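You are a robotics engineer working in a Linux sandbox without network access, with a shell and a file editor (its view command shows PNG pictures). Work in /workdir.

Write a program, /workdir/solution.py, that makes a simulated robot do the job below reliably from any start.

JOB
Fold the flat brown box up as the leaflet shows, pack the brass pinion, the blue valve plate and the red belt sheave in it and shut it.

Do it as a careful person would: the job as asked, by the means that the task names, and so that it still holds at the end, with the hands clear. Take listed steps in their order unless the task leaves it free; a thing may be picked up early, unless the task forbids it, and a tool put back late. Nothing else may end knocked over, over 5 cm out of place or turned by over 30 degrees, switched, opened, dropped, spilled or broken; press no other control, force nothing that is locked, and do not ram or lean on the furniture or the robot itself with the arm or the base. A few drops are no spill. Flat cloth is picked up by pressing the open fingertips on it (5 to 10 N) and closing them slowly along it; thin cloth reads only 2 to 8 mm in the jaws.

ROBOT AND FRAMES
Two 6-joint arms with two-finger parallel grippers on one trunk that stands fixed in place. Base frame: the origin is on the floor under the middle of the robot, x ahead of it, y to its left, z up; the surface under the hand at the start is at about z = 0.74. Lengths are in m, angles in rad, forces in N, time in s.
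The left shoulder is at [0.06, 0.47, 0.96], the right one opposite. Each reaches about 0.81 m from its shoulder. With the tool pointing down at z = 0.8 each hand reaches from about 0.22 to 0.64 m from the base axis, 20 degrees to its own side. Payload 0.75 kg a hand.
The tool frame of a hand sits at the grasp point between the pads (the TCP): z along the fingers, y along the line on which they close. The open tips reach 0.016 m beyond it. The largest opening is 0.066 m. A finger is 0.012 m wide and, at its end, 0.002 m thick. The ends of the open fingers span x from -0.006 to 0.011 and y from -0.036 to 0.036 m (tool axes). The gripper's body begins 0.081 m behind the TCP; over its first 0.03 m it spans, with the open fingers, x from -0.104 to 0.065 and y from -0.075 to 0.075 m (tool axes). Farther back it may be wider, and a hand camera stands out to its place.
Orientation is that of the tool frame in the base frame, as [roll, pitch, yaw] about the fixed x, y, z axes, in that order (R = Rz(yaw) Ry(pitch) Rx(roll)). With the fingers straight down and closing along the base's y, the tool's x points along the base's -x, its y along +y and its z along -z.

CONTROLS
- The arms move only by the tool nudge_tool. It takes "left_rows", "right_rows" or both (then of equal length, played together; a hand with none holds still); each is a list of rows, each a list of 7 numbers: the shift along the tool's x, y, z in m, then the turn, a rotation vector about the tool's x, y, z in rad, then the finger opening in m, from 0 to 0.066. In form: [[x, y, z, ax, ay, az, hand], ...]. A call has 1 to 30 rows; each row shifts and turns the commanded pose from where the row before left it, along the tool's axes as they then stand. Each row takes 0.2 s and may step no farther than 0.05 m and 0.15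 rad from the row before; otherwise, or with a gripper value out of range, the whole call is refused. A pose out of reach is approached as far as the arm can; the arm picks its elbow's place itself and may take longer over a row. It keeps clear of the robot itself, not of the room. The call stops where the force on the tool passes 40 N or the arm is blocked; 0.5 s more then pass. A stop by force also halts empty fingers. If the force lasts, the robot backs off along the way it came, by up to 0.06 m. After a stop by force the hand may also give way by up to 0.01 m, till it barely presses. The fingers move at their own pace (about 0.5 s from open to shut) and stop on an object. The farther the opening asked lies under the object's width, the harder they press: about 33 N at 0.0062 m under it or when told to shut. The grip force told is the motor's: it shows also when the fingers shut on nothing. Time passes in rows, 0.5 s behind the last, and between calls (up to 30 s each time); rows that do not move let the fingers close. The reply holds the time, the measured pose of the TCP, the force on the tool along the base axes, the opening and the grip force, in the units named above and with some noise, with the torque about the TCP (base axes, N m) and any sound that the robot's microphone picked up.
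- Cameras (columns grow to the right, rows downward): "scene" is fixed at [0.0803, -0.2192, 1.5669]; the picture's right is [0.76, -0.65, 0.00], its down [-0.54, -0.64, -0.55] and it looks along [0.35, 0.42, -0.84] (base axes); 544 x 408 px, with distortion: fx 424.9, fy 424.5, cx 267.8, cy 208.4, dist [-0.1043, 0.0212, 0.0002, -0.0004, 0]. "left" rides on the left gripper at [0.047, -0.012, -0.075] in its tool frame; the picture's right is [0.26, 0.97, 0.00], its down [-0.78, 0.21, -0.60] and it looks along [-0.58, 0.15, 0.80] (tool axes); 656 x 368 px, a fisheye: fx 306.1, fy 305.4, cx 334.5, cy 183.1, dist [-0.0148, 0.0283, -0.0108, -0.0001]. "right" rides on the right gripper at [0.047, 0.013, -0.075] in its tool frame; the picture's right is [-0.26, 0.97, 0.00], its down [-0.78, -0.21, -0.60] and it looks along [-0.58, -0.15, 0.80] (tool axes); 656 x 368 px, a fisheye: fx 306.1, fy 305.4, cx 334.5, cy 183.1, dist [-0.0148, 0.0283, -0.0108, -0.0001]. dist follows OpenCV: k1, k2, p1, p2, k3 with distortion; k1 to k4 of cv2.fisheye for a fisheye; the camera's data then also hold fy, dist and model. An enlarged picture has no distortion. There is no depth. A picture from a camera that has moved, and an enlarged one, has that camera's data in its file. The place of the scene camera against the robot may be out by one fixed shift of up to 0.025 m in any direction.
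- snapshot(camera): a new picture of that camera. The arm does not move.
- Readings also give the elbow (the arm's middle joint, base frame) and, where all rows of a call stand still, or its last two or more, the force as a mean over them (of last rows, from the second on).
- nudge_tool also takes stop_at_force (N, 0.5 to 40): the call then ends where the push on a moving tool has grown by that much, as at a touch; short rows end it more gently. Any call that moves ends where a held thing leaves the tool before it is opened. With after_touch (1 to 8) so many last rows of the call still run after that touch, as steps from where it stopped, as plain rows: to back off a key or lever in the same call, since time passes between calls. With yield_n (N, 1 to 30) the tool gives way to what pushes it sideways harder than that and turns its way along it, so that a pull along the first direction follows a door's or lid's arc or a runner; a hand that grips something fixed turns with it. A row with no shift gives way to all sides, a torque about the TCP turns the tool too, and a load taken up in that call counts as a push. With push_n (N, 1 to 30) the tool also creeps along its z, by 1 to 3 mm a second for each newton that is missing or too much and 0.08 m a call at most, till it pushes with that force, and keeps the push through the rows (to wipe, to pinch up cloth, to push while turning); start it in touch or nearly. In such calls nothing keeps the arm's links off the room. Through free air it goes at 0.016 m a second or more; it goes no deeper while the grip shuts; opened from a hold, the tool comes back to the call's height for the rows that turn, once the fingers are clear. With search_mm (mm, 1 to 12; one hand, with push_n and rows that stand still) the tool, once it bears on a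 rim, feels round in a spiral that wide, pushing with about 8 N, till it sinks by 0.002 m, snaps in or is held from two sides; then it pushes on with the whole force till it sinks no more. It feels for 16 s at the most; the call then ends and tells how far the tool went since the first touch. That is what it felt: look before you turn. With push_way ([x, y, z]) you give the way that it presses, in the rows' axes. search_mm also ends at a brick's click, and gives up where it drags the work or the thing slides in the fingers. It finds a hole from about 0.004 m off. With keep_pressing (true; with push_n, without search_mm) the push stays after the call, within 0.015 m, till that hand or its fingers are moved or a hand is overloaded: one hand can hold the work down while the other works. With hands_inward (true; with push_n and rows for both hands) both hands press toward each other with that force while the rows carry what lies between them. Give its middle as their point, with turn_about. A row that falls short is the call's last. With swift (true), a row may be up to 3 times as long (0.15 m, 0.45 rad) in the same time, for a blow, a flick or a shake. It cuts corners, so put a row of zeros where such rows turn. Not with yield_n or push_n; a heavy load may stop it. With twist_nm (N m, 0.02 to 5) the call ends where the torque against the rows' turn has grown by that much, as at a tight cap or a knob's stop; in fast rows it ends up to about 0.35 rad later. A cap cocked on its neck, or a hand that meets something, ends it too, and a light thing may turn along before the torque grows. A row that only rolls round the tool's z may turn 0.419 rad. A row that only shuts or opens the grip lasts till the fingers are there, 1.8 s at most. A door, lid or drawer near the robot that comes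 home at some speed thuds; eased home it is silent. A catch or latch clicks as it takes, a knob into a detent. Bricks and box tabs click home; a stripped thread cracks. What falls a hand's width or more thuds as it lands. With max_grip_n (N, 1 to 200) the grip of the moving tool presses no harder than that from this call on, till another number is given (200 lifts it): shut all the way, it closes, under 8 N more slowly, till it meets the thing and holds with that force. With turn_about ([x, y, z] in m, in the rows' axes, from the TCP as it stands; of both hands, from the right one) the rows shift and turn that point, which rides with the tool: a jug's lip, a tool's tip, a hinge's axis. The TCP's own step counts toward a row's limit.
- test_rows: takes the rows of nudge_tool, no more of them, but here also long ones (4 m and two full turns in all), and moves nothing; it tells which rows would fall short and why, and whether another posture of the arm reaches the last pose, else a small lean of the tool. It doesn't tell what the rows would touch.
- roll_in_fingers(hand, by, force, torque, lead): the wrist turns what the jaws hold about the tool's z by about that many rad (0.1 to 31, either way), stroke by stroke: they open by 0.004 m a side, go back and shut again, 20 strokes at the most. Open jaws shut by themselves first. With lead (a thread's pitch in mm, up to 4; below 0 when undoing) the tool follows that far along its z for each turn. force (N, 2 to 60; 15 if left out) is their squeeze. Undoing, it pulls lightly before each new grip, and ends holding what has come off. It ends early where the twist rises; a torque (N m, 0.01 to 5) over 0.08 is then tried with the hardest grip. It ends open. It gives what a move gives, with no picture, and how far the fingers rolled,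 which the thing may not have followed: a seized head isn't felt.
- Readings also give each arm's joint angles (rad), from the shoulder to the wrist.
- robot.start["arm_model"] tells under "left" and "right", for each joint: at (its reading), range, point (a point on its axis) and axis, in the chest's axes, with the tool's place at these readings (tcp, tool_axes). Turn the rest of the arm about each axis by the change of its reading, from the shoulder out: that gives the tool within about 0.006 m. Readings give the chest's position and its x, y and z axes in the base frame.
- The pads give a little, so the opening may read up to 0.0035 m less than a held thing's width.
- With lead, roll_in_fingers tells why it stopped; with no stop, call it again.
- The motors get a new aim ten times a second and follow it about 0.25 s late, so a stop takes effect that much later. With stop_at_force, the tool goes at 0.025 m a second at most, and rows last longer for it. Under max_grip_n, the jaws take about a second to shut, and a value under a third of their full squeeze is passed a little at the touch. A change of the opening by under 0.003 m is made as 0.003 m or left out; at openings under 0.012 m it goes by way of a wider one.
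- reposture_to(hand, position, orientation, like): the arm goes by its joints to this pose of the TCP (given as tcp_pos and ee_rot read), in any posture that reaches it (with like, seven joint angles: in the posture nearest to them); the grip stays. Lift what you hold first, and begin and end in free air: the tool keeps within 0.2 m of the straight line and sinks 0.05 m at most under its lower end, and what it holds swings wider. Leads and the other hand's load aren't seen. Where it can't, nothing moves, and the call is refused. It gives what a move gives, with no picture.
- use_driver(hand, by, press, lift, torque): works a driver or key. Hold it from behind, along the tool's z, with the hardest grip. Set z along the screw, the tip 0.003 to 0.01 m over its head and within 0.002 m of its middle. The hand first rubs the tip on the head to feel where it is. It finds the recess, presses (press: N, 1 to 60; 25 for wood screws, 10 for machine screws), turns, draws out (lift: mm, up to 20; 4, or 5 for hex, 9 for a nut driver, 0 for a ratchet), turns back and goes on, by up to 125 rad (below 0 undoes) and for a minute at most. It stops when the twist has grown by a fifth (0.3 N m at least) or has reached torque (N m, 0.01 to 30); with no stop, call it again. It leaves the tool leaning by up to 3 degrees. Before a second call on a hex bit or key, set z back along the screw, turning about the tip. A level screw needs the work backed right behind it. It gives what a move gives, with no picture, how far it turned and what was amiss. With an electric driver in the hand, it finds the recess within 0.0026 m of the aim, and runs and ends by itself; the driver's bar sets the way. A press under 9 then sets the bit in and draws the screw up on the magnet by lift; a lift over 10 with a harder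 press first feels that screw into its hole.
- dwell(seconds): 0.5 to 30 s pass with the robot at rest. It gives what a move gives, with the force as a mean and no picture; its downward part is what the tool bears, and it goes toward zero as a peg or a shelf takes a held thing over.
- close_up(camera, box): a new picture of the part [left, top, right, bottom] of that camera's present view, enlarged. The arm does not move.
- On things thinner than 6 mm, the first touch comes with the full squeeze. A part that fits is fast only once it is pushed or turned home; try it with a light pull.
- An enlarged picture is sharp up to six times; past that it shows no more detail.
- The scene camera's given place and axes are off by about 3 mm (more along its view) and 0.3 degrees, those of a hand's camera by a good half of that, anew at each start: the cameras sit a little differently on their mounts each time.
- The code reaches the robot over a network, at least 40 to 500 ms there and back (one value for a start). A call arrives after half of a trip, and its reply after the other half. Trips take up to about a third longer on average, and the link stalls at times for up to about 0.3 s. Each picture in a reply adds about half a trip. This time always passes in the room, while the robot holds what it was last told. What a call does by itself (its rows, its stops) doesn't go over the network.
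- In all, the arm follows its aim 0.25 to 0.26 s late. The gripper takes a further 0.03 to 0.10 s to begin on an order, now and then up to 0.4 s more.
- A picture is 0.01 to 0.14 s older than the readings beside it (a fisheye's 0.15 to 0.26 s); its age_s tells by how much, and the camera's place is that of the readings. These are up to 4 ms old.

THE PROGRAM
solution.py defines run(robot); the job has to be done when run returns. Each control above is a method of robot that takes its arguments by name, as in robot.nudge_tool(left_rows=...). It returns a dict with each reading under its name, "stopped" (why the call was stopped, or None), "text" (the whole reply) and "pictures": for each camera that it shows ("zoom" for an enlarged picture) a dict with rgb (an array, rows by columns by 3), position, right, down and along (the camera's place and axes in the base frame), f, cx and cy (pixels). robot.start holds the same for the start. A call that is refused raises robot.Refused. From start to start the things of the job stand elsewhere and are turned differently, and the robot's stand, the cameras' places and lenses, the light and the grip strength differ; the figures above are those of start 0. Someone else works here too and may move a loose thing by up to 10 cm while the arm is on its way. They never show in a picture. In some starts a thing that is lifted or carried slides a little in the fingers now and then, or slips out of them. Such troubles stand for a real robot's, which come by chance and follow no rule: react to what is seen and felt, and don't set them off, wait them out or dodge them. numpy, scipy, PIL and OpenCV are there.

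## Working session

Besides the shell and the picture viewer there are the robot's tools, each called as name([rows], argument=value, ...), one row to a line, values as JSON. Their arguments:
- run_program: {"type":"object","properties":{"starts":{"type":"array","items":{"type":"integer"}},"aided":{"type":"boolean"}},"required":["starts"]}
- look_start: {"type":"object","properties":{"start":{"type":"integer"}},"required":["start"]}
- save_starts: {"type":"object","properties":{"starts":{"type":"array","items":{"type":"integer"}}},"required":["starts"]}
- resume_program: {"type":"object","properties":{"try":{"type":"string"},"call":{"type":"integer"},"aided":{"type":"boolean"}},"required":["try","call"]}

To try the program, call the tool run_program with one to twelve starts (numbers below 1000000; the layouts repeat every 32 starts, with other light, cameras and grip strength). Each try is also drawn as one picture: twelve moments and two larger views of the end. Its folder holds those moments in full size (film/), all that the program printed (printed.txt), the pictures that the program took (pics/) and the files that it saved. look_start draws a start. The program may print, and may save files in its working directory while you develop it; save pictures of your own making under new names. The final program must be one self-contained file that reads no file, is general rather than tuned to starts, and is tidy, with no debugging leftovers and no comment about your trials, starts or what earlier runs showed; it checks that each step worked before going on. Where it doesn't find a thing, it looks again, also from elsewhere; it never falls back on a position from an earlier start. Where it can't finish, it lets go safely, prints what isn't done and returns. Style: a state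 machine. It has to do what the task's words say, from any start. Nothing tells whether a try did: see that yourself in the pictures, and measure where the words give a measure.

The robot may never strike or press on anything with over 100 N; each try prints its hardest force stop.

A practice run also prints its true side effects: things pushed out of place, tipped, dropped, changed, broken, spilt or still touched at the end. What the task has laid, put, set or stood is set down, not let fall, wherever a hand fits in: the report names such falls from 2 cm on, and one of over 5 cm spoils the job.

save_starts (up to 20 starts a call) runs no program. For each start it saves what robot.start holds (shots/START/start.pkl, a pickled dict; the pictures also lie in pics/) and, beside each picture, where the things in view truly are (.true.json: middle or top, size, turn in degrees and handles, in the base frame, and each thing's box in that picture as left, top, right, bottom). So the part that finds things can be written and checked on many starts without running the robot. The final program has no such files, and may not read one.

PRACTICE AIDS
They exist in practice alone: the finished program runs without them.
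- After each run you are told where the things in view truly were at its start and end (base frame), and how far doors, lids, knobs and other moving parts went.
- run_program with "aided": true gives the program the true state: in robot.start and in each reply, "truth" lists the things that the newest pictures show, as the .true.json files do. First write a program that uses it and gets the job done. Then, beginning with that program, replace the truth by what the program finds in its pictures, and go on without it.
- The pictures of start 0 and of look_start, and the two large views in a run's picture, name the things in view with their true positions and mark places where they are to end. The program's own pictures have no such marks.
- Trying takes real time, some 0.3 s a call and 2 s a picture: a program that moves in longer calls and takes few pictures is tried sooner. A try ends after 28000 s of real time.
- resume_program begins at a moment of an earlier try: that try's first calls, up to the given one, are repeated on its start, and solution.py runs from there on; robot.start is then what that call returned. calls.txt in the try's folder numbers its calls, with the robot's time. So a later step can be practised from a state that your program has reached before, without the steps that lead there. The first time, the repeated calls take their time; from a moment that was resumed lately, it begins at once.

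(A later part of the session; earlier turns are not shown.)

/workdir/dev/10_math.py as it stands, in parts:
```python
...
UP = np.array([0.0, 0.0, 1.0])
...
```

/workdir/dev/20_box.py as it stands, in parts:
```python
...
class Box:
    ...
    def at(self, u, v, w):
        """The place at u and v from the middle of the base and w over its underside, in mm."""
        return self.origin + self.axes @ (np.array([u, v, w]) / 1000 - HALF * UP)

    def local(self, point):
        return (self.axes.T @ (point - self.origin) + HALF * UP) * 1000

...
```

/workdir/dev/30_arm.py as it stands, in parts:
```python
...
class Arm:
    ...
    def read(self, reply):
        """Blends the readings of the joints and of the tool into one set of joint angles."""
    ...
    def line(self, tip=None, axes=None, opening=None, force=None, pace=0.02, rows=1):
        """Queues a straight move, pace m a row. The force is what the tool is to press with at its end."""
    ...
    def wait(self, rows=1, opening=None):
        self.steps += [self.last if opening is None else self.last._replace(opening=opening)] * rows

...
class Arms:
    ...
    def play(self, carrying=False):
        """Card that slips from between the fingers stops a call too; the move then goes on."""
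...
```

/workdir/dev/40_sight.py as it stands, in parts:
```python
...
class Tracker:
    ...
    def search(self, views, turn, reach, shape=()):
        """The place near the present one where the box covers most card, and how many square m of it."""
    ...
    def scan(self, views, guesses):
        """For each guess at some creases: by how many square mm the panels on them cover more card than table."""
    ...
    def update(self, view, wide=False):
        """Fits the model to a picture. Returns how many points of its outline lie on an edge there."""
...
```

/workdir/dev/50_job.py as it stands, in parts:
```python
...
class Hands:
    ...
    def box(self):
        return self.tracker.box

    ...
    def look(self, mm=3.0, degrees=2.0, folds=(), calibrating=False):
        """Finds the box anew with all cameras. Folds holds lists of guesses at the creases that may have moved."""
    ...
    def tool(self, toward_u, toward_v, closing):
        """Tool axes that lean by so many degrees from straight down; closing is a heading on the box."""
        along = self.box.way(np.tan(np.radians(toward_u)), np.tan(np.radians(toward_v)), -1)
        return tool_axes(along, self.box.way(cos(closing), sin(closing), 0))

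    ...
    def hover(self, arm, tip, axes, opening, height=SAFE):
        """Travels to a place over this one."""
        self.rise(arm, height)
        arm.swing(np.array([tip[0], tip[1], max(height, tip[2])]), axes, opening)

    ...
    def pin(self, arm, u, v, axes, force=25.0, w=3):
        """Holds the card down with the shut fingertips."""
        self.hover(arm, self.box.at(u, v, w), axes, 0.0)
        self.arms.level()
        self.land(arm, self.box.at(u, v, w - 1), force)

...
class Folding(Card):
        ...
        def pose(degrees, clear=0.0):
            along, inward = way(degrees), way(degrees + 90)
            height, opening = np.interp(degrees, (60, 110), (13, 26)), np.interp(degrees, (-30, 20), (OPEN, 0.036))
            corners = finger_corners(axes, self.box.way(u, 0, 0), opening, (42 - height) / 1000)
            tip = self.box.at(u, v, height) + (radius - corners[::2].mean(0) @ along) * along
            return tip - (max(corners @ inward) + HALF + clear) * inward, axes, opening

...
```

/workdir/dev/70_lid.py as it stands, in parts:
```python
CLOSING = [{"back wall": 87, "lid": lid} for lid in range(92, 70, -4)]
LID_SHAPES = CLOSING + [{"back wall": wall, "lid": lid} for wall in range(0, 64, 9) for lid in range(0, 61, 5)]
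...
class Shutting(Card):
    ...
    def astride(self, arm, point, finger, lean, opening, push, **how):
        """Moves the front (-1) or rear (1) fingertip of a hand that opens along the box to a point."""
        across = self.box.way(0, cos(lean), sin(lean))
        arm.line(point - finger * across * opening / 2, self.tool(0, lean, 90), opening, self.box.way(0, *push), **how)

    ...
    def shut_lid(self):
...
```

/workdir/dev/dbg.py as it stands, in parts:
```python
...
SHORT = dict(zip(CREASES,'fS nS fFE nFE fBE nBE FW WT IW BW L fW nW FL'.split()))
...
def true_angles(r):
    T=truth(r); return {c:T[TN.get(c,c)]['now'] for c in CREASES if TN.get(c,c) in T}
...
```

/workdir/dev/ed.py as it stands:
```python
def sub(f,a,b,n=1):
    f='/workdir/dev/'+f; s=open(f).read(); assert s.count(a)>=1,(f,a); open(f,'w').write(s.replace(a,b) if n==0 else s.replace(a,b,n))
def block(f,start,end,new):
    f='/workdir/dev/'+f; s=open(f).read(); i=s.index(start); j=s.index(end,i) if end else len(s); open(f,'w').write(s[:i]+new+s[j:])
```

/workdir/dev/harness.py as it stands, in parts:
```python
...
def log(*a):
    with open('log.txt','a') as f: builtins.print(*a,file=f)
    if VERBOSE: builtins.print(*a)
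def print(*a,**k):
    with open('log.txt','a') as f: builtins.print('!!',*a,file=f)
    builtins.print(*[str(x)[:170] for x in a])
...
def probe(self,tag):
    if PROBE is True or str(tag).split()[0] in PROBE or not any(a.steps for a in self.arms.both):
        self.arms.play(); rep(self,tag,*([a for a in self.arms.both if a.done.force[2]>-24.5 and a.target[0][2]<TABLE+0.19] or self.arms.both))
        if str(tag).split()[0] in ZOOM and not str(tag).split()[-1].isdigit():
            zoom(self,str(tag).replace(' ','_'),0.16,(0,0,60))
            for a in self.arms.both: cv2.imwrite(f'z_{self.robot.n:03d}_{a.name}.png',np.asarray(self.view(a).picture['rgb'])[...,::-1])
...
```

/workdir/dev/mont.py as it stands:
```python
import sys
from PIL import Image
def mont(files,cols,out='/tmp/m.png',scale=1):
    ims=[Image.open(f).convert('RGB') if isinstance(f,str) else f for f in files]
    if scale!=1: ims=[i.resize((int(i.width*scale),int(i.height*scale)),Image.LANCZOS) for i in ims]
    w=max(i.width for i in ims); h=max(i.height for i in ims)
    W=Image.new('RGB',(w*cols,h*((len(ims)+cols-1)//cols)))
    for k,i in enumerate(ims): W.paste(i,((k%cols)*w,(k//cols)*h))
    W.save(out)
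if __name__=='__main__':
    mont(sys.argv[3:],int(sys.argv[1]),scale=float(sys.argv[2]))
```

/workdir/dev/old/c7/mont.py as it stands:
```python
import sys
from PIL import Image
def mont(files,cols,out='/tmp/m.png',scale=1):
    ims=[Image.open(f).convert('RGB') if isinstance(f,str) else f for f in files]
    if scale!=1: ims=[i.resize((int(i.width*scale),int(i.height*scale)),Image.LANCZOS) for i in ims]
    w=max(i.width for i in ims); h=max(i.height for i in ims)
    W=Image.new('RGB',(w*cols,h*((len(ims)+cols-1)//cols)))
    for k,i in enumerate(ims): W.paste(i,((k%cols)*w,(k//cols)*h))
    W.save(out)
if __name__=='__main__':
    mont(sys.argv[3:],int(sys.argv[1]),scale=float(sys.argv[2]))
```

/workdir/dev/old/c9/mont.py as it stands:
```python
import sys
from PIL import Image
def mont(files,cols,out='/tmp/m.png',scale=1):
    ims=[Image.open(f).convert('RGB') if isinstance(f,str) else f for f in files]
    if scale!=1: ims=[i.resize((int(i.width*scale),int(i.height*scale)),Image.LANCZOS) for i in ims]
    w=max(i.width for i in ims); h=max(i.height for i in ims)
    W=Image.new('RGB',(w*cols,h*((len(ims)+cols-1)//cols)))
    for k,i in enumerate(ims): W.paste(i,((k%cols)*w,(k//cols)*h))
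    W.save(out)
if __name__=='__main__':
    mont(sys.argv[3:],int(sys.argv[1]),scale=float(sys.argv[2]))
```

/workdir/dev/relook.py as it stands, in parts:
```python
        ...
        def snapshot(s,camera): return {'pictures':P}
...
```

resume_program(try="133_start218", call=356, aided=true)

```text
start 218: the program ran to its end; ended at 715 s after 19 calls; force stops 0; side effects: none; picture: runs/134_start218/film.png
truly, at the start (base frame, m): flat brown box middle [0.334, 0.156, 0.741], turned 81.0 degrees; brass pinion middle [0.397, -0.048, 0.749], turned 127.0 degrees; flat brown box inside top [0.332, 0.156, 0.743], turned 81.0 degrees; blue valve plate middle [0.575, 0.263, 0.749], turned -134.0 degrees; red belt sheave middle [0.518, 0.022, 0.749], turned -82.0 degrees; flat brown box left side middle [0.315, 0.043, 0.741], turned to 0.0 degrees (shut 90.0, open 0.0); flat brown box right side middle [0.352, 0.269, 0.741], turned to 0.0 degrees (shut 90.0, open 0.0); flat brown box left front ear middle [0.416, 0.027, 0.741], turned to -0.0 degrees (shut 90.0, open 0.0); flat brown box right front ear middle [0.453, 0.252, 0.741], turned to -0.0 degrees (shut 90.0, open 0.0); flat brown box right back ear middle [0.255, 0.285, 0.741], turned to 0.0 degrees (shut 90.0, open 0.0); flat brown box front wall middle [0.432, 0.14, 0.741], turned to -0.0 degrees (shut 90.0, open 0.0); flat brown box left back ear middle [0.218, 0.06, 0.741], turned to 0.0 degrees (shut 90.0, open 0.0); flat brown box wall top middle [0.457, 0.136, 0.741], turned to -0.0 degrees (shut 90.0, open 0.0); flat brown box back wall middle [0.236, 0.172, 0.741], turned to -0.0 degrees (shut 90.0, open 0.0); flat brown box inner wall middle [0.482, 0.132, 0.741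], turned to -0.0 degrees (shut 90.0, open 0.0); flat brown box right lid wing middle [0.157, 0.291, 0.741], turned to 0.0 degrees (shut 90.0, open 0.0)
truly, at the end (base frame, m): flat brown box wall top middle [0.4, -0.066, 0.787], turned to 90.1 degrees (shut 90.0, open 0.0); flat brown box lid flap middle [0.4, -0.058, 0.777], turned to 89.2 degrees (shut 90.0, open 0.0); flat brown box front wall middle [0.4, -0.07, 0.764], turned to 89.3 degrees (shut 90.0, open 0.0); flat brown box lid middle [0.4, 0.015, 0.791], turned to 89.4 degrees (shut 90.0, open 0.0); leaflet middle [0.568, 0.545, 0.873], turned -47.0 degrees; flat brown box left side middle [0.309, 0.008, 0.764], turned to 90.0 degrees (shut 90.0, open 0.0); flat brown box right lid wing middle [0.486, 0.01, 0.774], turned to 93.0 degrees (shut 90.0, open 0.0); flat brown box right side middle [0.492, 0.007, 0.764], turned to 89.9 degrees (shut 90.0, open 0.0)
truly, parts that move: flat brown box left side turns from 90 (shut) to 0 (open) degrees: 0 at the start, -0.2 to 149.8 on the way, 90 at the end; flat brown box right side turns from 90 (shut) to 0 (open) degrees: 0 at the start, -0.1 to 151 on the way, 89.9 at the end; flat brown box left front ear turns from 90 (shut) to 0 (open) degrees: -0 at the start, -40.4 to 132.3 on the way, 89.6 at the end; flat brown box right front ear turns from 90 (shut) to 0 (open) degrees: -0 at the start, -43 to 140.5 on the way, 89.6 at the end; flat brown box right back ear turns from 90 (shut) to 0 (open) degrees: 0 at the start, -42.9 to 129.9 on the way, 93.7 at the end; flat brown box front wall turns from 90 (shut) to 0 (open) degrees: -0 at the start, -0.1 to 90.6 on the way, 89.3 at the end; flat brown box left back ear turns from 90 (shut) to 0 (open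) degrees: 0 at the start, -40.3 to 137.8 on the way, 90.7 at the end; flat brown box wall top turns from 90 (shut) to 0 (open) degrees: -0 at the start, -0.1 to 98 on the way, 90.1 at the end
[0.3861, -0.2154, 0.958] [-3.124, -0.011, -1.597] [7.4, 6.2, -0.2] 0.0655 [0.3816, 0.3359, 0.957] [6.2, -3.9, -0.2]
pressed {'nS': 90.0, 'fFE': 89.6, 'nFE': 89.6, 'FW': 89.3, 'WT': 90.1, 'IW': 89.0, 'L': 89.4, 'fW': 93.0, 'nW': 94.4, 'FL': 89.2, 'fS': 89.9, 'BW': 86.9}
left off {'fS': 89.9, 'nS': 90.0, 'FW': 89.3, 'WT': 90.1, 'BW': 86.9, 'L': 89.4, 'fW': 93.0, 'FL': 89.2}
right off {'fS': 89.9, 'nS': 90.0, 'FW': 89.3, 'WT': 90.1, 'L': 89.4, 'fW': 93.0, 'FL': 89.2}
3s {'fS': 89.9, 'nS': 90.0, 'FW': 89.3, 'WT': 90.1, 'L': 89.4, 'fW': 93.0, 'FL': 89.2}
23s {'fS': 89.9, 'nS': 90.0, 'FW': 89.3, 'WT': 90.1, 'L': 89.4, 'fW': 93.0, 'FL': 89.2}
```

resume_program(try="133_start218", call=355, aided=true)

```text
start 218: the program ran to its end; ended at 708 s after 19 calls; force stops 0; side effects: none; picture: runs/135_start218/film.png
truly, at the start (base frame, m): flat brown box middle [0.334, 0.156, 0.741], turned 81.0 degrees; brass pinion middle [0.397, -0.048, 0.749], turned 127.0 degrees; flat brown box inside top [0.332, 0.156, 0.743], turned 81.0 degrees; blue valve plate middle [0.575, 0.263, 0.749], turned -134.0 degrees; red belt sheave middle [0.518, 0.022, 0.749], turned -82.0 degrees; flat brown box left side middle [0.315, 0.043, 0.741], turned to 0.0 degrees (shut 90.0, open 0.0); flat brown box right side middle [0.352, 0.269, 0.741], turned to 0.0 degrees (shut 90.0, open 0.0); flat brown box left front ear middle [0.416, 0.027, 0.741], turned to -0.0 degrees (shut 90.0, open 0.0); flat brown box right front ear middle [0.453, 0.252, 0.741], turned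 to -0.0 degrees (shut 90.0, open 0.0); flat brown box right back ear middle [0.255, 0.285, 0.741], turned to 0.0 degrees (shut 90.0, open 0.0); flat brown box front wall middle [0.432, 0.14, 0.741], turned to -0.0 degrees (shut 90.0, open 0.0); flat brown box left back ear middle [0.218, 0.06, 0.741], turned to 0.0 degrees (shut 90.0, open 0.0); flat brown box wall top middle [0.457, 0.136, 0.741], turned to -0.0 degrees (shut 90.0, open 0.0); flat brown box back wall middle [0.236, 0.172, 0.741], turned to -0.0 degrees (shut 90.0, open 0.0); flat brown box inner wall middle [0.482, 0.132, 0.741], turned to -0.0 degrees (shut 90.0, open 0.0); flat brown box right lid wing middle [0.157, 0.291, 0.741], turned to 0.0 degrees (shut 90.0, open 0.0)
truly, at the end (base frame, m): flat brown box middle [0.4, 0.007, 0.741], turned 0.0 degrees; flat brown box inside top [0.4, 0.009, 0.743], turned 0.0 degrees; flat brown box wall top middle [0.4, -0.066, 0.787], turned to 90.1 degrees (shut 90.0, open 0.0); flat brown box back wall middle [0.401, 0.085, 0.764], turned to 87.0 degrees (shut 90.0, open 0.0); flat brown box lid flap middle [0.4, -0.058, 0.775], turned to 88.5 degrees (shut 90.0, open 0.0); flat brown box inner wall middle [0.4, -0.063, 0.764], turned to 89.0 degrees (shut 90.0, open 0.0); flat brown box front wall middle [0.4, -0.07, 0.764], turned to 89.3 degrees (shut 90.0, open 0.0); flat brown box left back ear middle [0.334, 0.081, 0.764], turned to 89.8 degrees (shut 90.0, open 0.0); flat brown box lid middle [0.4, 0.014, 0.79], turned to 90.4 degrees (shut 90.0, open 0.0); flat brown box left lid wing middle [0.314, 0.011, 0.773], turned to 94.4 degrees (shut 90.0, open 0.0); flat brown box right lid wing middle [0.486, 0.01, 0.773], turned to 93.0 degrees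 (shut 90.0, open 0.0); flat brown box left side middle [0.309, 0.008, 0.764], turned to 90.0 degrees (shut 90.0, open 0.0); flat brown box right side middle [0.492, 0.007, 0.764], turned to 89.9 degrees (shut 90.0, open 0.0)
truly, parts that move: flat brown box left side turns from 90 (shut) to 0 (open) degrees: 0 at the start, -0.2 to 149.8 on the way, 90 at the end; flat brown box right side turns from 90 (shut) to 0 (open) degrees: 0 at the start, -0.1 to 151 on the way, 89.9 at the end; flat brown box left front ear turns from 90 (shut) to 0 (open) degrees: -0 at the start, -40.4 to 132.3 on the way, 89.6 at the end; flat brown box right front ear turns from 90 (shut) to 0 (open) degrees: -0 at the start, -43 to 140.5 on the way, 89.6 at the end; flat brown box right back ear turns from 90 (shut) to 0 (open) degrees: 0 at the start, -42.9 to 129.9 on the way, 93.7 at the end; flat brown box front wall turns from 90 (shut) to 0 (open) degrees: -0 at the start, -0.1 to 90.6 on the way, 89.3 at the end; flat brown box left back ear turns from 90 (shut) to 0 (open) degrees: 0 at the start, -40.3 to 137.8 on the way, 89.8 at the end; flat brown box wall top turns from 90 (shut) to 0 (open) degrees: -0 at the start, -0.1 to 98 on the way, 90.1 at the end
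[0.4025, -0.0474, 0.8006] [-3.129, 0.016, -3.092] [0.6, 1.6, 3.3] 0.0578 [0.3983, 0.1002, 0.7779] [1.2, -0.8, 1.8]
pressed {'fFE': 89.6, 'nFE': 89.6, 'fBE': 93.7, 'nBE': 90.7, 'FW': 89.3, 'WT': 90.1, 'IW': 89.0, 'BW': 90.6, 'L': 90.5, 'fW': 93.0, 'nW': 94.4, 'FL': 89.8, 'fS': 89.9, 'nS': 90.0}
left off {'fS': 89.9, 'nS': 90.0, 'FW': 89.3, 'WT': 90.1, 'IW': 89.0, 'BW': 90.6, 'L': 90.6, 'fW': 93.0, 'nW': 94.4, 'FL': 89.8}
right off {'fS': 89.9, 'nS': 90.0, 'FW': 89.3, 'WT': 90.1, 'IW': 89.0, 'BW': 87.0, 'L': 90.4, 'fW': 93.0, 'nW': 94.4, 'FL': 88.5, 'nBE': 89.8}
3s {'fS': 89.9, 'nS': 90.0, 'nBE': 89.8, 'FW': 89.3, 'WT': 90.1, 'IW': 89.0, 'BW': 87.0, 'L': 90.4, 'fW': 93.0, 'nW': 94.4, 'FL': 88.5}
23s {'fS': 89.9, 'nS': 90.0, 'nBE': 89.8, 'FW': 89.3, 'WT': 90.1, 'IW': 89.0, 'BW': 87.0, 'L': 90.4, 'fW': 93.0, 'nW': 94.4, 'FL': 88.5}
```

```bash
cd /workdir && for d in runs/132_* runs/126_* runs/123_*; do grep '^look' $d/log.txt | tail -1 | cut -c1-170; done; sed -n 196,230p dev/70_lid.py
```

```text
look 307 [274, 641, 349] m0.00 t=760 d[1 2]1 @[0.395, -0.015]-1 BW=87/88 L=94/89 FL=86/85(4)
look 295 [538, 560, 417] m0.00 t=634 d[-3  4]0 @[0.401, -0.02]-1 BW=87/91 L=93/85 FL=86/86(4)
look 307 [380, 655, 455] m0.00 t=590 d[-3  1]-0 @[0.401, -0.013]-1 fBE=90/94 BW=87/89 L=94/88 FL=86/86(4)
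look 304 [469, 506, 352] m0.01 t=654 d[0 2]-0 @[0.394, -0.016]0 L=91/89 FL=89/86(4)
look 306 [185, 397, 465] m0.00 t=763 d[1 3]-0 @[0.393, -0.018]-1 BW=87/88 L=94/83 FL=86/87(4)
look 311 [413, 658, 465] m0.00 t=779 d[-6  4]-0 @[0.4, -0.019]0 BW=87/87 L=92/90 FL=87/86(4)
look 310 [244, 696, 427] m0.00 t=655 d[-2 -1]-1 @[0.395, -0.013]0 BW=87/87 L=93/91 FL=87/86(4)
look 328 [197, 670, 409] m0.00 t=661 d[1 5]0 @[0.395, -0.022]-1 fBE=89/91 BW=87/86 L=93/91 FL=87/86(4)
look 306 [517, 671, 439] m0.00 t=642 d[-2 -2]0 @[0.396, -0.013]-1 BW=87/87 L=94/90 FL=86/87(4)
look 298 [342, 455, 459] m0.00 t=615 d[-1 -1]-1 @[0.393, -0.013]0 BW=87/87 L=93/88 FL=87/86(4)
look 301 [95, 82, 80] m0.00 t=635 d[ -1 -23]-8 @[0.387, -0.017]0 fBE=90/92 BW=87/81(3) L=92/85(3) FL=87/87(4)
look 305 [442, 668, 460] m0.00 t=639 d[-1  3]0 @[0.401, -0.018]0 BW=87/87 L=95/90 FL=85/89(4)
look 303 [387, 646, 432] m0.00 t=664 d[ 2 -4]-0 @[0.396, -0.007]0 BW=87/86 L=94/91 FL=86/86(4)
look 338 [472, 702, 445] m0.00 t=769 d[-1  0]-1 @[0.395, -0.012]0 BW=87/88 L=93/89 FL=87/85(4)
look 191 [402, 435, 448] m0.00 t=463 d[ 6 -3]-1 @[0.381, 0.042]0 WT=20/8 IW=20/33
look 331 [331, 641, 520] m0.00 t=730 d[1 2]0 @[0.393, -0.015]-1 fBE=90/95 nBE=89/91 BW=87/88 L=94/89 FL=86/88(4)
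look 223 [353, 412, 524] m0.00 t=434 d[2 0]0 @[0.387, 0.043]0 WT=35/7 IW=2/32
look 311 [501, 653, 433] m0.00 t=628 d[0 3]1 @[0.393, -0.018]-1 fBE=90/94 BW=87/88 L=94/90 FL=86/85(4)
look 300 [384, 642, 392] m0.00 t=634 d[ 0 -1]1 @[0.395, -0.014]-1 BW=87/86 L=93/91 FL=86/86(4)
look 309 [532, 610, 463] m0.00 t=748 d[ 1 -7]0 @[0.396, -0.012]-1 BW=88/87 L=94/89 FL=86/89(4)
look 318 [340, 699, 441] m0.00 t=732 d[-1 -1]-1 @[0.397, -0.012]0 fBE=90/94 BW=87/87 L=92/90 FL=87/88(4)
look 302 [235, 582, 278] m0.00 t=683 d[ 5 -1]-1 @[0.391, -0.014]0 BW=87/93 L=93/86 FL=87/85(4)
look 313 [522, 650, 470] m0.00 t=614 d[1 4]0 @[0.395, -0.02]0 BW=87/87 L=93/90 FL=86/85(4)
look 319 [482, 646, 407] m0.00 t=630 d[-6  1]-0 @[0.401, -0.016]0 fBE=90/92 BW=88/87 L=93/89 FL=87/85(4)
look 356 [466, 513, 289] m0.00 t=765 d[ 3 -3]-0 @[0.392, -0.011]0 L=92/87 FL=88/89(4)
look 128 [463, 282, 447] m0.00 t=224 d[1 5]1 @[0.386, 0.183]-9
look 316 [510, 676, 403] m0.00 t=630 d[0 0]-0 @[0.393, -0.016]0 BW=87/87 L=93/90 FL=86/87(4)
look 336 [440, 515, 406] m0.00 t=682 d[-2 -2]-0 @[0.395, -0.015]0 fBE=90/95 BW=87/88 L=94/88 FL=86/90(4)
look 375 [448, 259, 437] m0.00 t=750 d[-3 -1]-0 @[0.402, 0.007]0 fBE=89/94 BW=87/87 L=94/77 FL=86/87(4)
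look 326 [354, 671, 477] m0.00 t=660 d[ 0 -3]-0 @[0.401, -0.012]-1 fBE=90/95 BW=87/87 L=94/90 FL=86/86(4)
look 353 [536, 635, 480] m0.00 t=837 d[1 4]-0 @[0.393, -0.019]-1 fBE=90/94 BW=87/88 L=94/88 FL=86/86(4)
look 16 [429, 222, 339] m0.00 t=21 d[-7  3]1 @[0.469, 0.159]10
look 368 [390, 535, 460] m0.00 t=779 d[-4  0]0 @[0.401, 0.005]-1 BW=88/88 L=93/89 FL=87/86(4)
look 332 [417, 399, 476] m0.00 t=676 d[ 0 -4]-1 @[0.398, -0.011]-1 BW=87/88 L=94/85 FL=86/87(4)
look 361 [363, 658, 438] m0.00 t=720 d[2 5]0 @[0.394, -0.019]-1 fBE=89/94 BW=87/87 L=94/90 FL=86/86(4)
look 308 [443, 587, 417] m0.00 t=713 d[4 2]0 @[0.394, -0.016]-1 fBE=89/91 BW=87/88 L=95/88 FL=84/86(4)
            go(box.at(0, -29, 64), 1, 16 - 16 * share, 0.036 + 0.01 * share, (4 * (1 - share), -2))
        self.probe('free')  #dev
        for share in np.linspace(0.2, 1, 5):
            go(box.at(0, -29, 64 - 16 * share), 1, 0, min(0.058, 0.046 + 0.02 * share), (0, -2))
        for force in range(2, 11):
            arm.line(force=-force * UP, rows=2)
            self.arms.play()
            self.probe('down')  #dev
            if box.local(arm.pose[0])[2] < 49:
                break

    def shut_lid(self):
        self.stand_by(self.left)
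        if self.box.angle["back wall"] < 75:
            self.tow(0.39, -0.01, front=0.1)
            self.pin(self.right, 0, -63, self.tool(0, 60, 90), 15, 47)
            self.check_hold(self.right, [LID_SHAPES] + [sweep("flap", 0, 90)] * int(self.box.angle["back wall"] > 20))
            if self.box.angle["flap"] < 42:
                raise Undone("the flap has been bent back", State.FLAP)
            self.lower_lid(self.left, self.right)
            self.tuck_flap(self.right, self.left)
            self.left.line(self.box.at(0, 110, 45), force=np.zeros(3))
        else:
            self.pin(self.right, 0, -45, self.tool(8, 0, 90), 6, 46)
        self.stand_by(self.left, self.right)
        self.left.wait(10)
        self.tracker.expect({**CLOSING[0], "flap": 87}, 4)
        scores = self.tracker.scan(self.look(8, 3, [LID_SHAPES]), CLOSING)
        self.note('shut', np.round(scores - scores.max()))  #dev
        if self.box.angle["back wall"] < 75 or scores[:2].max() < scores.max() - 300:
            raise Trouble("the lid did not stay down")
```

```bash
cd /workdir && cat > /tmp/exp.py <<'E'
def run(robot):
    def show(tag):
        A={}
        for c in ('scene','right'):
            r=robot.snapshot(camera=c); A.update(true_angles(r))
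        builtins.print(tag,{SHORT[c]:round(a,1) for c,a in A.items() if SHORT[c] in ('BW','L','FL','fW','nW')})
    s=robot.start; g=s['right_gripper_width']
    r=robot.nudge_tool(right_rows=[[0,0,DZ/3,0,0,0,g]]*3+[[0,0,0,0,0,0,g]]*HOLD); builtins.print(r['right_tcp_pos'],r['right_contact_force']); show('held')
    robot.nudge_tool(left_rows=[[0,0,-0.015,0,0,0,0]]*3,right_rows=[[0,0,-0.002,0,0,0,g]]+[[0,0,-0.025,0,0,0,g]]*2); show('off')
    robot.dwell(seconds=3); show('3s')
E
(echo "DZ=0.0;HOLD=16"; cat /tmp/exp.py) | dev/mk
```

```text
(no output)
```

resume_program(try="133_start218", call=355, aided=true)

```text
start 218: the program ran to its end; ended at 690 s after 9 calls; force stops 0; side effects: none; picture: runs/136_start218/film.png
truly, at the start (base frame, m): flat brown box middle [0.334, 0.156, 0.741], turned 81.0 degrees; brass pinion middle [0.397, -0.048, 0.749], turned 127.0 degrees; flat brown box inside top [0.332, 0.156, 0.743], turned 81.0 degrees; blue valve plate middle [0.575, 0.263, 0.749], turned -134.0 degrees; red belt sheave middle [0.518, 0.022, 0.749], turned -82.0 degrees; flat brown box left side middle [0.315, 0.043, 0.741], turned to 0.0 degrees (shut 90.0, open 0.0); flat brown box right side middle [0.352, 0.269, 0.741], turned to 0.0 degrees (shut 90.0, open 0.0); flat brown box left front ear middle [0.416, 0.027, 0.741], turned to -0.0 degrees (shut 90.0, open 0.0); flat brown box right front ear middle [0.453, 0.252, 0.741], turned to -0.0 degrees (shut 90.0, open 0.0); flat brown box right back ear middle [0.255, 0.285, 0.741], turned to 0.0 degrees (shut 90.0, open 0.0); flat brown box front wall middle [0.432, 0.14, 0.741], turned to -0.0 degrees (shut 90.0, open 0.0); flat brown box left back ear middle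 [0.218, 0.06, 0.741], turned to 0.0 degrees (shut 90.0, open 0.0); flat brown box wall top middle [0.457, 0.136, 0.741], turned to -0.0 degrees (shut 90.0, open 0.0); flat brown box back wall middle [0.236, 0.172, 0.741], turned to -0.0 degrees (shut 90.0, open 0.0); flat brown box inner wall middle [0.482, 0.132, 0.741], turned to -0.0 degrees (shut 90.0, open 0.0); flat brown box right lid wing middle [0.157, 0.291, 0.741], turned to 0.0 degrees (shut 90.0, open 0.0)
truly, at the end (base frame, m): flat brown box inside top [0.4, 0.009, 0.743], turned 0.0 degrees; flat brown box wall top middle [0.4, -0.066, 0.787], turned to 90.1 degrees (shut 90.0, open 0.0); flat brown box back wall middle [0.401, 0.085, 0.764], turned to 86.9 degrees (shut 90.0, open 0.0); flat brown box lid flap middle [0.4, -0.058, 0.776], turned to 88.9 degrees (shut 90.0, open 0.0); flat brown box inner wall middle [0.4, -0.063, 0.764], turned to 89.0 degrees (shut 90.0, open 0.0); flat brown box front wall middle [0.4, -0.07, 0.764], turned to 89.3 degrees (shut 90.0, open 0.0); flat brown box lid middle [0.4, 0.015, 0.791], turned to 89.8 degrees (shut 90.0, open 0.0); flat brown box left lid wing middle [0.314, 0.011, 0.774], turned to 94.4 degrees (shut 90.0, open 0.0); flat brown box right lid wing middle [0.486, 0.01, 0.774], turned to 93.0 degrees (shut 90.0, open 0.0); flat brown box left side middle [0.309, 0.008, 0.764], turned to 90.0 degrees (shut 90.0, open 0.0); flat brown box right side middle [0.492, 0.007, 0.764], turned to 89.9 degrees (shut 90.0, open 0.0); leaflet middle [0.568, 0.545, 0.873], turned -47.0 degrees
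truly, parts that move: flat brown box left side turns from 90 (shut) to 0 (open) degrees: 0 at the start, 0 to 90 on the way, 90 at the end; flat brown box right side turns from 90 (shut) to 0 (open) degrees: 0 at the start, 0 to 89.9 on the way, 89.9 at the end; flat brown box left front ear turns from 90 (shut) to 0 (open) degrees: -0 at the start, -0 to 89.6 on the way, 89.6 at the end; flat brown box right front ear turns from 90 (shut) to 0 (open) degrees: -0 at the start, -0 to -0 on the way, -0 at the end; flat brown box right back ear turns from 90 (shut) to 0 (open) degrees: 0 at the start, 0 to 0 on the way, 0 at the end; flat brown box front wall turns from 90 (shut) to 0 (open) degrees: -0 at the start, -0 to 89.3 on the way, 89.3 at the end; flat brown box left back ear turns from 90 (shut) to 0 (open) degrees: 0 at the start, 0 to 0 on the way, 0 at the end; flat brown box wall top turns from 90 (shut) to 0 (open) degrees: -0 at the start, -0 to 90.1 on the way, 90.1 at the end
[0.4025, -0.0475, 0.8004] [-0.3, 2.1, 3.0]
held {'BW': 90.6, 'L': 90.6, 'fW': 93.0, 'nW': 94.4, 'FL': 89.8}
off {'BW': 86.9, 'L': 89.8, 'fW': 93.0, 'nW': 94.4, 'FL': 88.9}
3s {'BW': 86.9, 'L': 89.8, 'fW': 93.0, 'nW': 94.4, 'FL': 88.9}
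```

```bash
cd /workdir && dev/mk <<'E'
def run(robot):
    def show(tag):
        A={}
        for c in ('scene','right'):
            r=robot.snapshot(camera=c); A.update(true_angles(r))
        builtins.print(tag,{SHORT[c]:round(a,1) for c,a in A.items() if SHORT[c] in ('BW','L','FL')})
    s=robot.start; g=s['right_gripper_width']; Z=[0,0,0,0,0,0,g]
    dz=lambda d,n: [[0,0,d/n,0,0,0,g]]*n
    r=robot.nudge_tool(right_rows=dz(0.006,3)+[Z]*8); show(f"held {r['right_tcp_pos'][2]} {r['right_contact_force']}")
    robot.nudge_tool(left_rows=[[0,0,-0.015,0,0,0,0]]*3)
    robot.nudge_tool(right_rows=dz(-0.02,10)+dz(-0.016,1)+[Z]*5); show('off slowly')
    for d in (0.0,0.003,0.006,0.009):
        r=robot.nudge_tool(right_rows=dz(0.015,1)+dz(0.015+d,6)+[Z]*8); show(f"held {d} {r['right_tcp_pos'][2]} {r['right_contact_force']}")
        robot.nudge_tool(right_rows=dz(-0.015-d,8)+dz(-0.015,1)+[Z]*5); show('  off')
E
```

```text
(no output)
```

resume_program(try="133_start218", call=355, aided=true)

```text
start 218: the program ran to its end; ended at 718 s after 31 calls; force stops 0; side effects: none; picture: runs/137_start218/film.png
truly, at the start (base frame, m): flat brown box middle [0.334, 0.156, 0.741], turned 81.0 degrees; brass pinion middle [0.397, -0.048, 0.749], turned 127.0 degrees; flat brown box inside top [0.332, 0.156, 0.743], turned 81.0 degrees; blue valve plate middle [0.575, 0.263, 0.749], turned -134.0 degrees; red belt sheave middle [0.518, 0.022, 0.749], turned -82.0 degrees; flat brown box left side middle [0.315, 0.043, 0.741], turned to 0.0 degrees (shut 90.0, open 0.0); flat brown box right side middle [0.352, 0.269, 0.741], turned to 0.0 degrees (shut 90.0, open 0.0); flat brown box left front ear middle [0.416, 0.027, 0.741],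 turned to -0.0 degrees (shut 90.0, open 0.0); flat brown box right front ear middle [0.453, 0.252, 0.741], turned to -0.0 degrees (shut 90.0, open 0.0); flat brown box right back ear middle [0.255, 0.285, 0.741], turned to 0.0 degrees (shut 90.0, open 0.0); flat brown box front wall middle [0.432, 0.14, 0.741], turned to -0.0 degrees (shut 90.0, open 0.0); flat brown box left back ear middle [0.218, 0.06, 0.741], turned to 0.0 degrees (shut 90.0, open 0.0); flat brown box wall top middle [0.457, 0.136, 0.741], turned to -0.0 degrees (shut 90.0, open 0.0); flat brown box back wall middle [0.236, 0.172, 0.741], turned to -0.0 degrees (shut 90.0, open 0.0); flat brown box inner wall middle [0.482, 0.132, 0.741], turned to -0.0 degrees (shut 90.0, open 0.0); flat brown box right lid wing middle [0.157, 0.291, 0.741], turned to 0.0 degrees (shut 90.0, open 0.0)
truly, at the end (base frame, m): flat brown box inside top [0.4, 0.009, 0.743], turned 0.0 degrees; flat brown box wall top middle [0.4, -0.066, 0.787], turned to 90.1 degrees (shut 90.0, open 0.0); flat brown box lid flap middle [0.4, -0.058, 0.764], turned to 85.4 degrees (shut 90.0, open 0.0); flat brown box inner wall middle [0.4, -0.062, 0.764], turned to 89.0 degrees (shut 90.0, open 0.0); flat brown box front wall middle [0.4, -0.07, 0.764], turned to 89.3 degrees (shut 90.0, open 0.0); flat brown box back wall middle [0.401, 0.085, 0.764], turned to 87.3 degrees (shut 90.0, open 0.0); flat brown box lid middle [0.4, 0.014, 0.785], turned to 94.2 degrees (shut 90.0, open 0.0); flat brown box right lid wing middle [0.487, 0.012, 0.767], turned to 92.7 degrees (shut 90.0, open 0.0); flat brown box left lid wing middle [0.315, 0.012, 0.767], turned to 93.9 degrees (shut 90.0, open 0.0); flat brown box right side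 middle [0.492, 0.007, 0.764], turned to 89.9 degrees (shut 90.0, open 0.0); flat brown box left side middle [0.309, 0.008, 0.764], turned to 90.0 degrees (shut 90.0, open 0.0); leaflet middle [0.568, 0.545, 0.873], turned -47.0 degrees
truly, parts that move: flat brown box left side turns from 90 (shut) to 0 (open) degrees: 0 at the start, 0 to 90 on the way, 90 at the end; flat brown box right side turns from 90 (shut) to 0 (open) degrees: 0 at the start, 0 to 89.9 on the way, 89.9 at the end; flat brown box left front ear turns from 90 (shut) to 0 (open) degrees: -0 at the start, -0 to 89.6 on the way, 89.6 at the end; flat brown box right front ear turns from 90 (shut) to 0 (open) degrees: -0 at the start, -0 to -0 on the way, -0 at the end; flat brown box right back ear turns from 90 (shut) to 0 (open) degrees: 0 at the start, 0 to 0 on the way, 0 at the end; flat brown box front wall turns from 90 (shut) to 0 (open) degrees: -0 at the start, -0 to 89.3 on the way, 89.3 at the end; flat brown box left back ear turns from 90 (shut) to 0 (open) degrees: 0 at the start, 0 to 0 on the way, 0 at the end; flat brown box wall top turns from 90 (shut) to 0 (open) degrees: -0 at the start, -0 to 90.1 on the way, 90.1 at the end
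held 0.7974 [-0.9, 2.2, 7.1] {'BW': 89.9, 'L': 92.8, 'FL': 87.4}
off slowly {'BW': 87.2, 'L': 92.0, 'FL': 87.4}
held 0.0 0.8009 [0.3, -0.8, 2.6] {'BW': 87.3, 'L': 93.6, 'FL': 86.0}
  off {'BW': 87.3, 'L': 94.1, 'FL': 85.6}
held 0.003 0.7979 [0.6, 0.9, 3.3] {'BW': 87.4, 'L': 95.1, 'FL': 84.5}
  off {'BW': 87.3, 'L': 94.4, 'FL': 85.2}
held 0.006 0.7975 [1.0, 0.2, 6.1] {'BW': 87.4, 'L': 95.3, 'FL': 84.3}
  off {'BW': 87.3, 'L': 93.8, 'FL': 85.8}
held 0.009 0.7973 [-1.8, -0.8, 8.4] {'BW': 87.4, 'L': 95.3, 'FL': 84.3}
  off {'BW': 87.3, 'L': 94.2, 'FL': 85.4}
```

```bash
cd /workdir && tail -14 runs/132_start184/log.txt | cut -c1-200; python3 dev/mont.py 1 0.8 runs/132_start184/d_301.jpg runs/123_start26/d_375.jpg 2>&1 | tail -1; ls runs/123_*/d_375.jpg
```

```text
look 274 [400, 137, 34] m0.00 t=570 d[5 1]-1 @[0.423, -0.106]1 FL=55/55
## call 274 SHUT real 744
look 278 [208, 409, 69] m0.01 t=577 d[5 1]-0 @[0.423, -0.106]1 BW=4/-4 L=4/21
   wall BW=4 FL=55 | r [1 -73 30] e[1 0 0] F[-1 0 4] g8.6
look 283 [206, 385, 83] m0.01 t=586 d[5 0]-0 @[0.387, -0.016]0 WT=83/80 BW=4/5 L=4/0
look 287 [211, 390, 120] m0.02 t=593 d[ 5 -1]-0 @[0.387, -0.016]0 WT=90/80 IW=89/92
look 293 [366, 43, 181] m0.01 t=613 d[5 2]-0 @[0.387, -0.016]0 BW=91/90 L=63/64
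   swung WT=92 IW=87 BW=91 L=63 @=[0.387, -0.016]0 | l [1 -17 95] e[1 -1 -3] F[-5 5 4] g0.0 | r [-1 -126 141] e[-1 0 -1] F[-7 -6 0] g36.0
   in BW=89 L=77 FL=114 | l [2 78 31] e[2 -1 -1] F[-1 6 1] g0.0 | r [-1 -44 67] e[-1 3 2] F[2 -4 3] g36.7
   down fBE=90 L=90 FL=90 | l [1 80 30] e[1 1 -2] F[2 -1 2] g0.0 | r [0 -56 48] e[0 2 0] F[1 3 4] g58.0
look 301 [95, 82, 80] m0.00 t=635 d[ -1 -23]-8 @[0.387, -0.017]0 fBE=90/92 BW=87/81(3) L=92/85(3) FL=87/87(4)
   shut [    0.  -616. -1716. -2961. -4480. -6407.]
!! The box is folded, packed and shut.
!! fS=90 nS=89 fFE=90 nFE=90 fBE=90 nBE=89 FW=89 WT=92 IW=87 BW=87 L=92 fW=92 nW=93 FL=87 real 857
runs/123_start26/d_375.jpg
```

View /tmp/m.png

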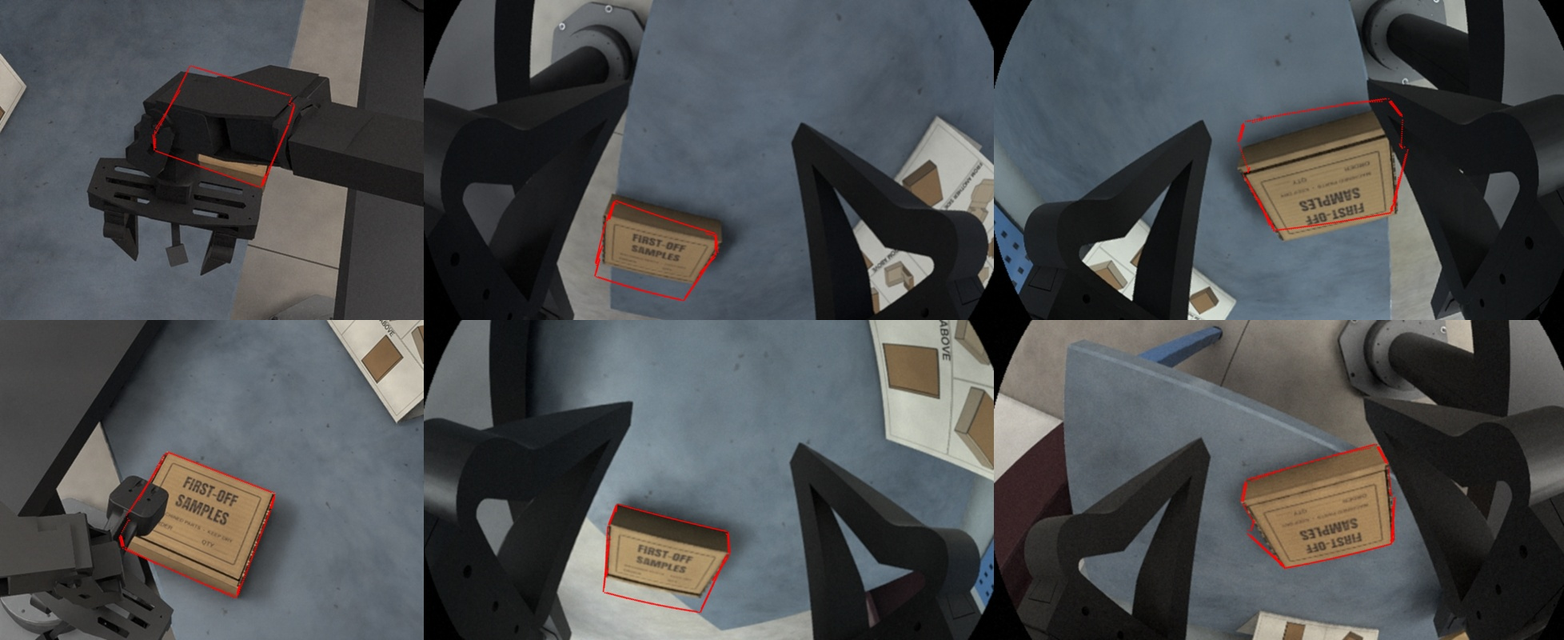

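```bash
cd /workdir && python3 - <<'E'
import re,glob,numpy as np
for d in sorted(glob.glob('runs/132_*')+glob.glob('runs/126_*')+glob.glob('runs/123_*')):
    L=[l for l in open(d+'/log.txt') if l.startswith('look')]
    if 'SHUT' not in open(d+'/log.txt').read(): continue
    m=[re.search(r' @\[(.*?), (.*?)\](-?\d+)',l) for l in L[-3:]]
    if all(m): a,b=[np.array(x.groups(),float) for x in (m[0],m[-1])]; print(np.round((b-a)*(1000,1000,1)).astype(int),end=' ')
E
sed -n 172,207p dev/70_lid.py
```

```text
[ 0 -1  0] [ 1 -2  0] [ 1 -3  0] [ 1 -2  0] [ 1 -2  0] [ 0 -1  0] [ 1 -3 -1] [ 0 -1  0] [ 1 -2  0] [ 0 -1  0] [ 0 -1  0] [ 0 -1  0] [ 0 -1 -1] [ 1 -1 -1] [ 0 -1 -1] [ 0 -2 -1] [ 0 -2  0] [ 1 -3  0] [ 0 -2  0] [ 1 -2  0] [ 0 -1 -1] [ 1 -2  0] [ 0 -1  0] [ 1 -2  0] [ 0 -1 -1] [ 1 -2  0] [ 0 -2  0] [ 0 -2  0] [ 0 -1 -1] [-1 -2  0] [ 0 -1  0] [ 1 -2  0]         box, go = self.box, partial(self.astride, arm)
        lid, rest = self.lid_under(other), box.angle["flap"]
        go(self.on_flap(lid, rest, 19) + box.way(0, -0.01, 0.02), -1, 22, 0.036, (0, 0))
        go(self.on_flap(lid, rest, 19), -1, 22, 0.036, (0, 0), pace=0.007)
        go(self.on_flap(lid + 1, rest + 14, 19), -1, 22, 0.036, (1.2, -1), rows=4)
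        self.arms.level()
        self.probe('taken')  #dev
        other.line(other.target[0] + box.way(0, 0.025, 0.01), force=np.zeros(3), rows=2)
        other.line(box.at(0, 100, 75), self.tool(0, -45, 90), pace=0.035)
        other.line(box.at(0, 95, 32), pace=0.02)
        other.line(box.at(0, 79, 32), force=box.way(0, -2, 0), pace=0.005)
        self.arms.level()
        self.probe('stop')  #dev
        go(self.on_flap(66, 105, 19), -1, 22, 0.036, (6, -2), rows=7)
        other.line(force=box.way(0, -5, 0), rows=7)
        arm.wait(2)
        self.probe('bent')  #dev
        for lid in np.linspace(66, 77, 7)[1:]:
            go(self.on_flap(lid, 105, 19), -1, np.interp(lid, (66, 72), (22, 18)), 0.036, (6, -2))
        arm.wait(2)
        self.probe('in')  #dev
        self.arms.level()
        other.line(force=box.way(0, -1, 0), rows=3)
        for share in np.linspace(0, 1, 4):
            go(box.at(0, -29, 64), 1, 16 - 16 * share, 0.036 + 0.01 * share, (4 * (1 - share), -2))
        self.probe('free')  #dev
        for share in np.linspace(0.2, 1, 5):
            go(box.at(0, -29, 64 - 16 * share), 1, 0, min(0.058, 0.046 + 0.02 * share), (0, -2))
        for force in range(2, 11):
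            arm.line(force=-force * UP, rows=2)
            self.arms.play()
            self.probe('down')  #dev
            if box.local(arm.pose[0])[2] < 49:
                break

    def shut_lid(self):
```

```bash
cd /workdir && python3 - <<'E'
exec(open('dev/ed.py').read())
sub('70_lid.py','''        for force in range(2, 11):
            arm.line(force=-force * UP, rows=2)
            self.arms.play()
            self.probe('down')  #dev
            if box.local(arm.pose[0])[2] < 49:
                break
''','''
    def press_lid(self, arm):
        """Presses the lid level with the rim, no harder than that takes, and eases off it."""
        self.astride(arm, self.box.at(0, -29, 48), 1, 0, 0.058, (0, -2), pace=0.003)
        for force in range(2, 11):
            arm.line(force=-force * UP, rows=2)
            self.arms.play()
            self.probe('down')  #dev
            if self.box.local(arm.pose[0])[2] < 49:
                break
        self.astride(arm, self.box.at(0, -29, 62), 1, 0, 0.058, (0, 0), pace=0.003)
        arm.wait(2)
''')
sub('70_lid.py','''    def shut_lid(self):
''','''    def shut_lid(self):
        """The lid is pressed twice, since it may rise a little when the back wall is let go."""
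''')
sub('70_lid.py','''            self.left.line(self.box.at(0, 110, 45), force=np.zeros(3))
        else:
            self.pin(self.right, 0, -45, self.tool(8, 0, 90), 6, 46)
''','''            self.press_lid(self.right)
            self.left.line(self.box.at(0, 110, 45), force=np.zeros(3))
            self.probe('eased')  #dev
        else:
            self.hover(self.right, self.box.at(0, -58, 0), self.tool(0, 0, 90), 0.058)
        self.press_lid(self.right)
''')
sub('70_lid.py','self.tracker.scan(self.look(8, 3, [LID_SHAPES]), CLOSING)','self.tracker.scan(self.look(folds=[LID_SHAPES]), CLOSING)')
E
grep -n "Trying" runs/133_start217/printed.txt; head -20 runs/133_start217/calls.txt; grep -l "find the box" runs/1[0-3]*/printed.txt
```

```text
1:Trying to find the box: a move was cut short: right hand out of reach, approached as far as the arm can: row 12 (row 12: the arm can't take that pose from this posture; short by 0.007 m and 0.105 rad)
1 3.1 s nudge_tool
2 3.2 s close_up
3 3.5 s snapshot
4 3.8 s snapshot
5 10.1 s nudge_tool
6 10.3 s close_up
7 10.6 s snapshot
8 10.9 s snapshot
9 14.6 s nudge_tool
10 17.1 s reposture_to
11 21.4 s nudge_tool
12 21.6 s close_up
13 21.9 s snapshot
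14 22.2 s snapshot
15 25.4 s nudge_tool
16 25.5 s close_up
17 25.8 s snapshot
18 26.1 s snapshot
19 32.2 s nudge_tool
20 32.4 s close_up
runs/133_start217/printed.txt
```

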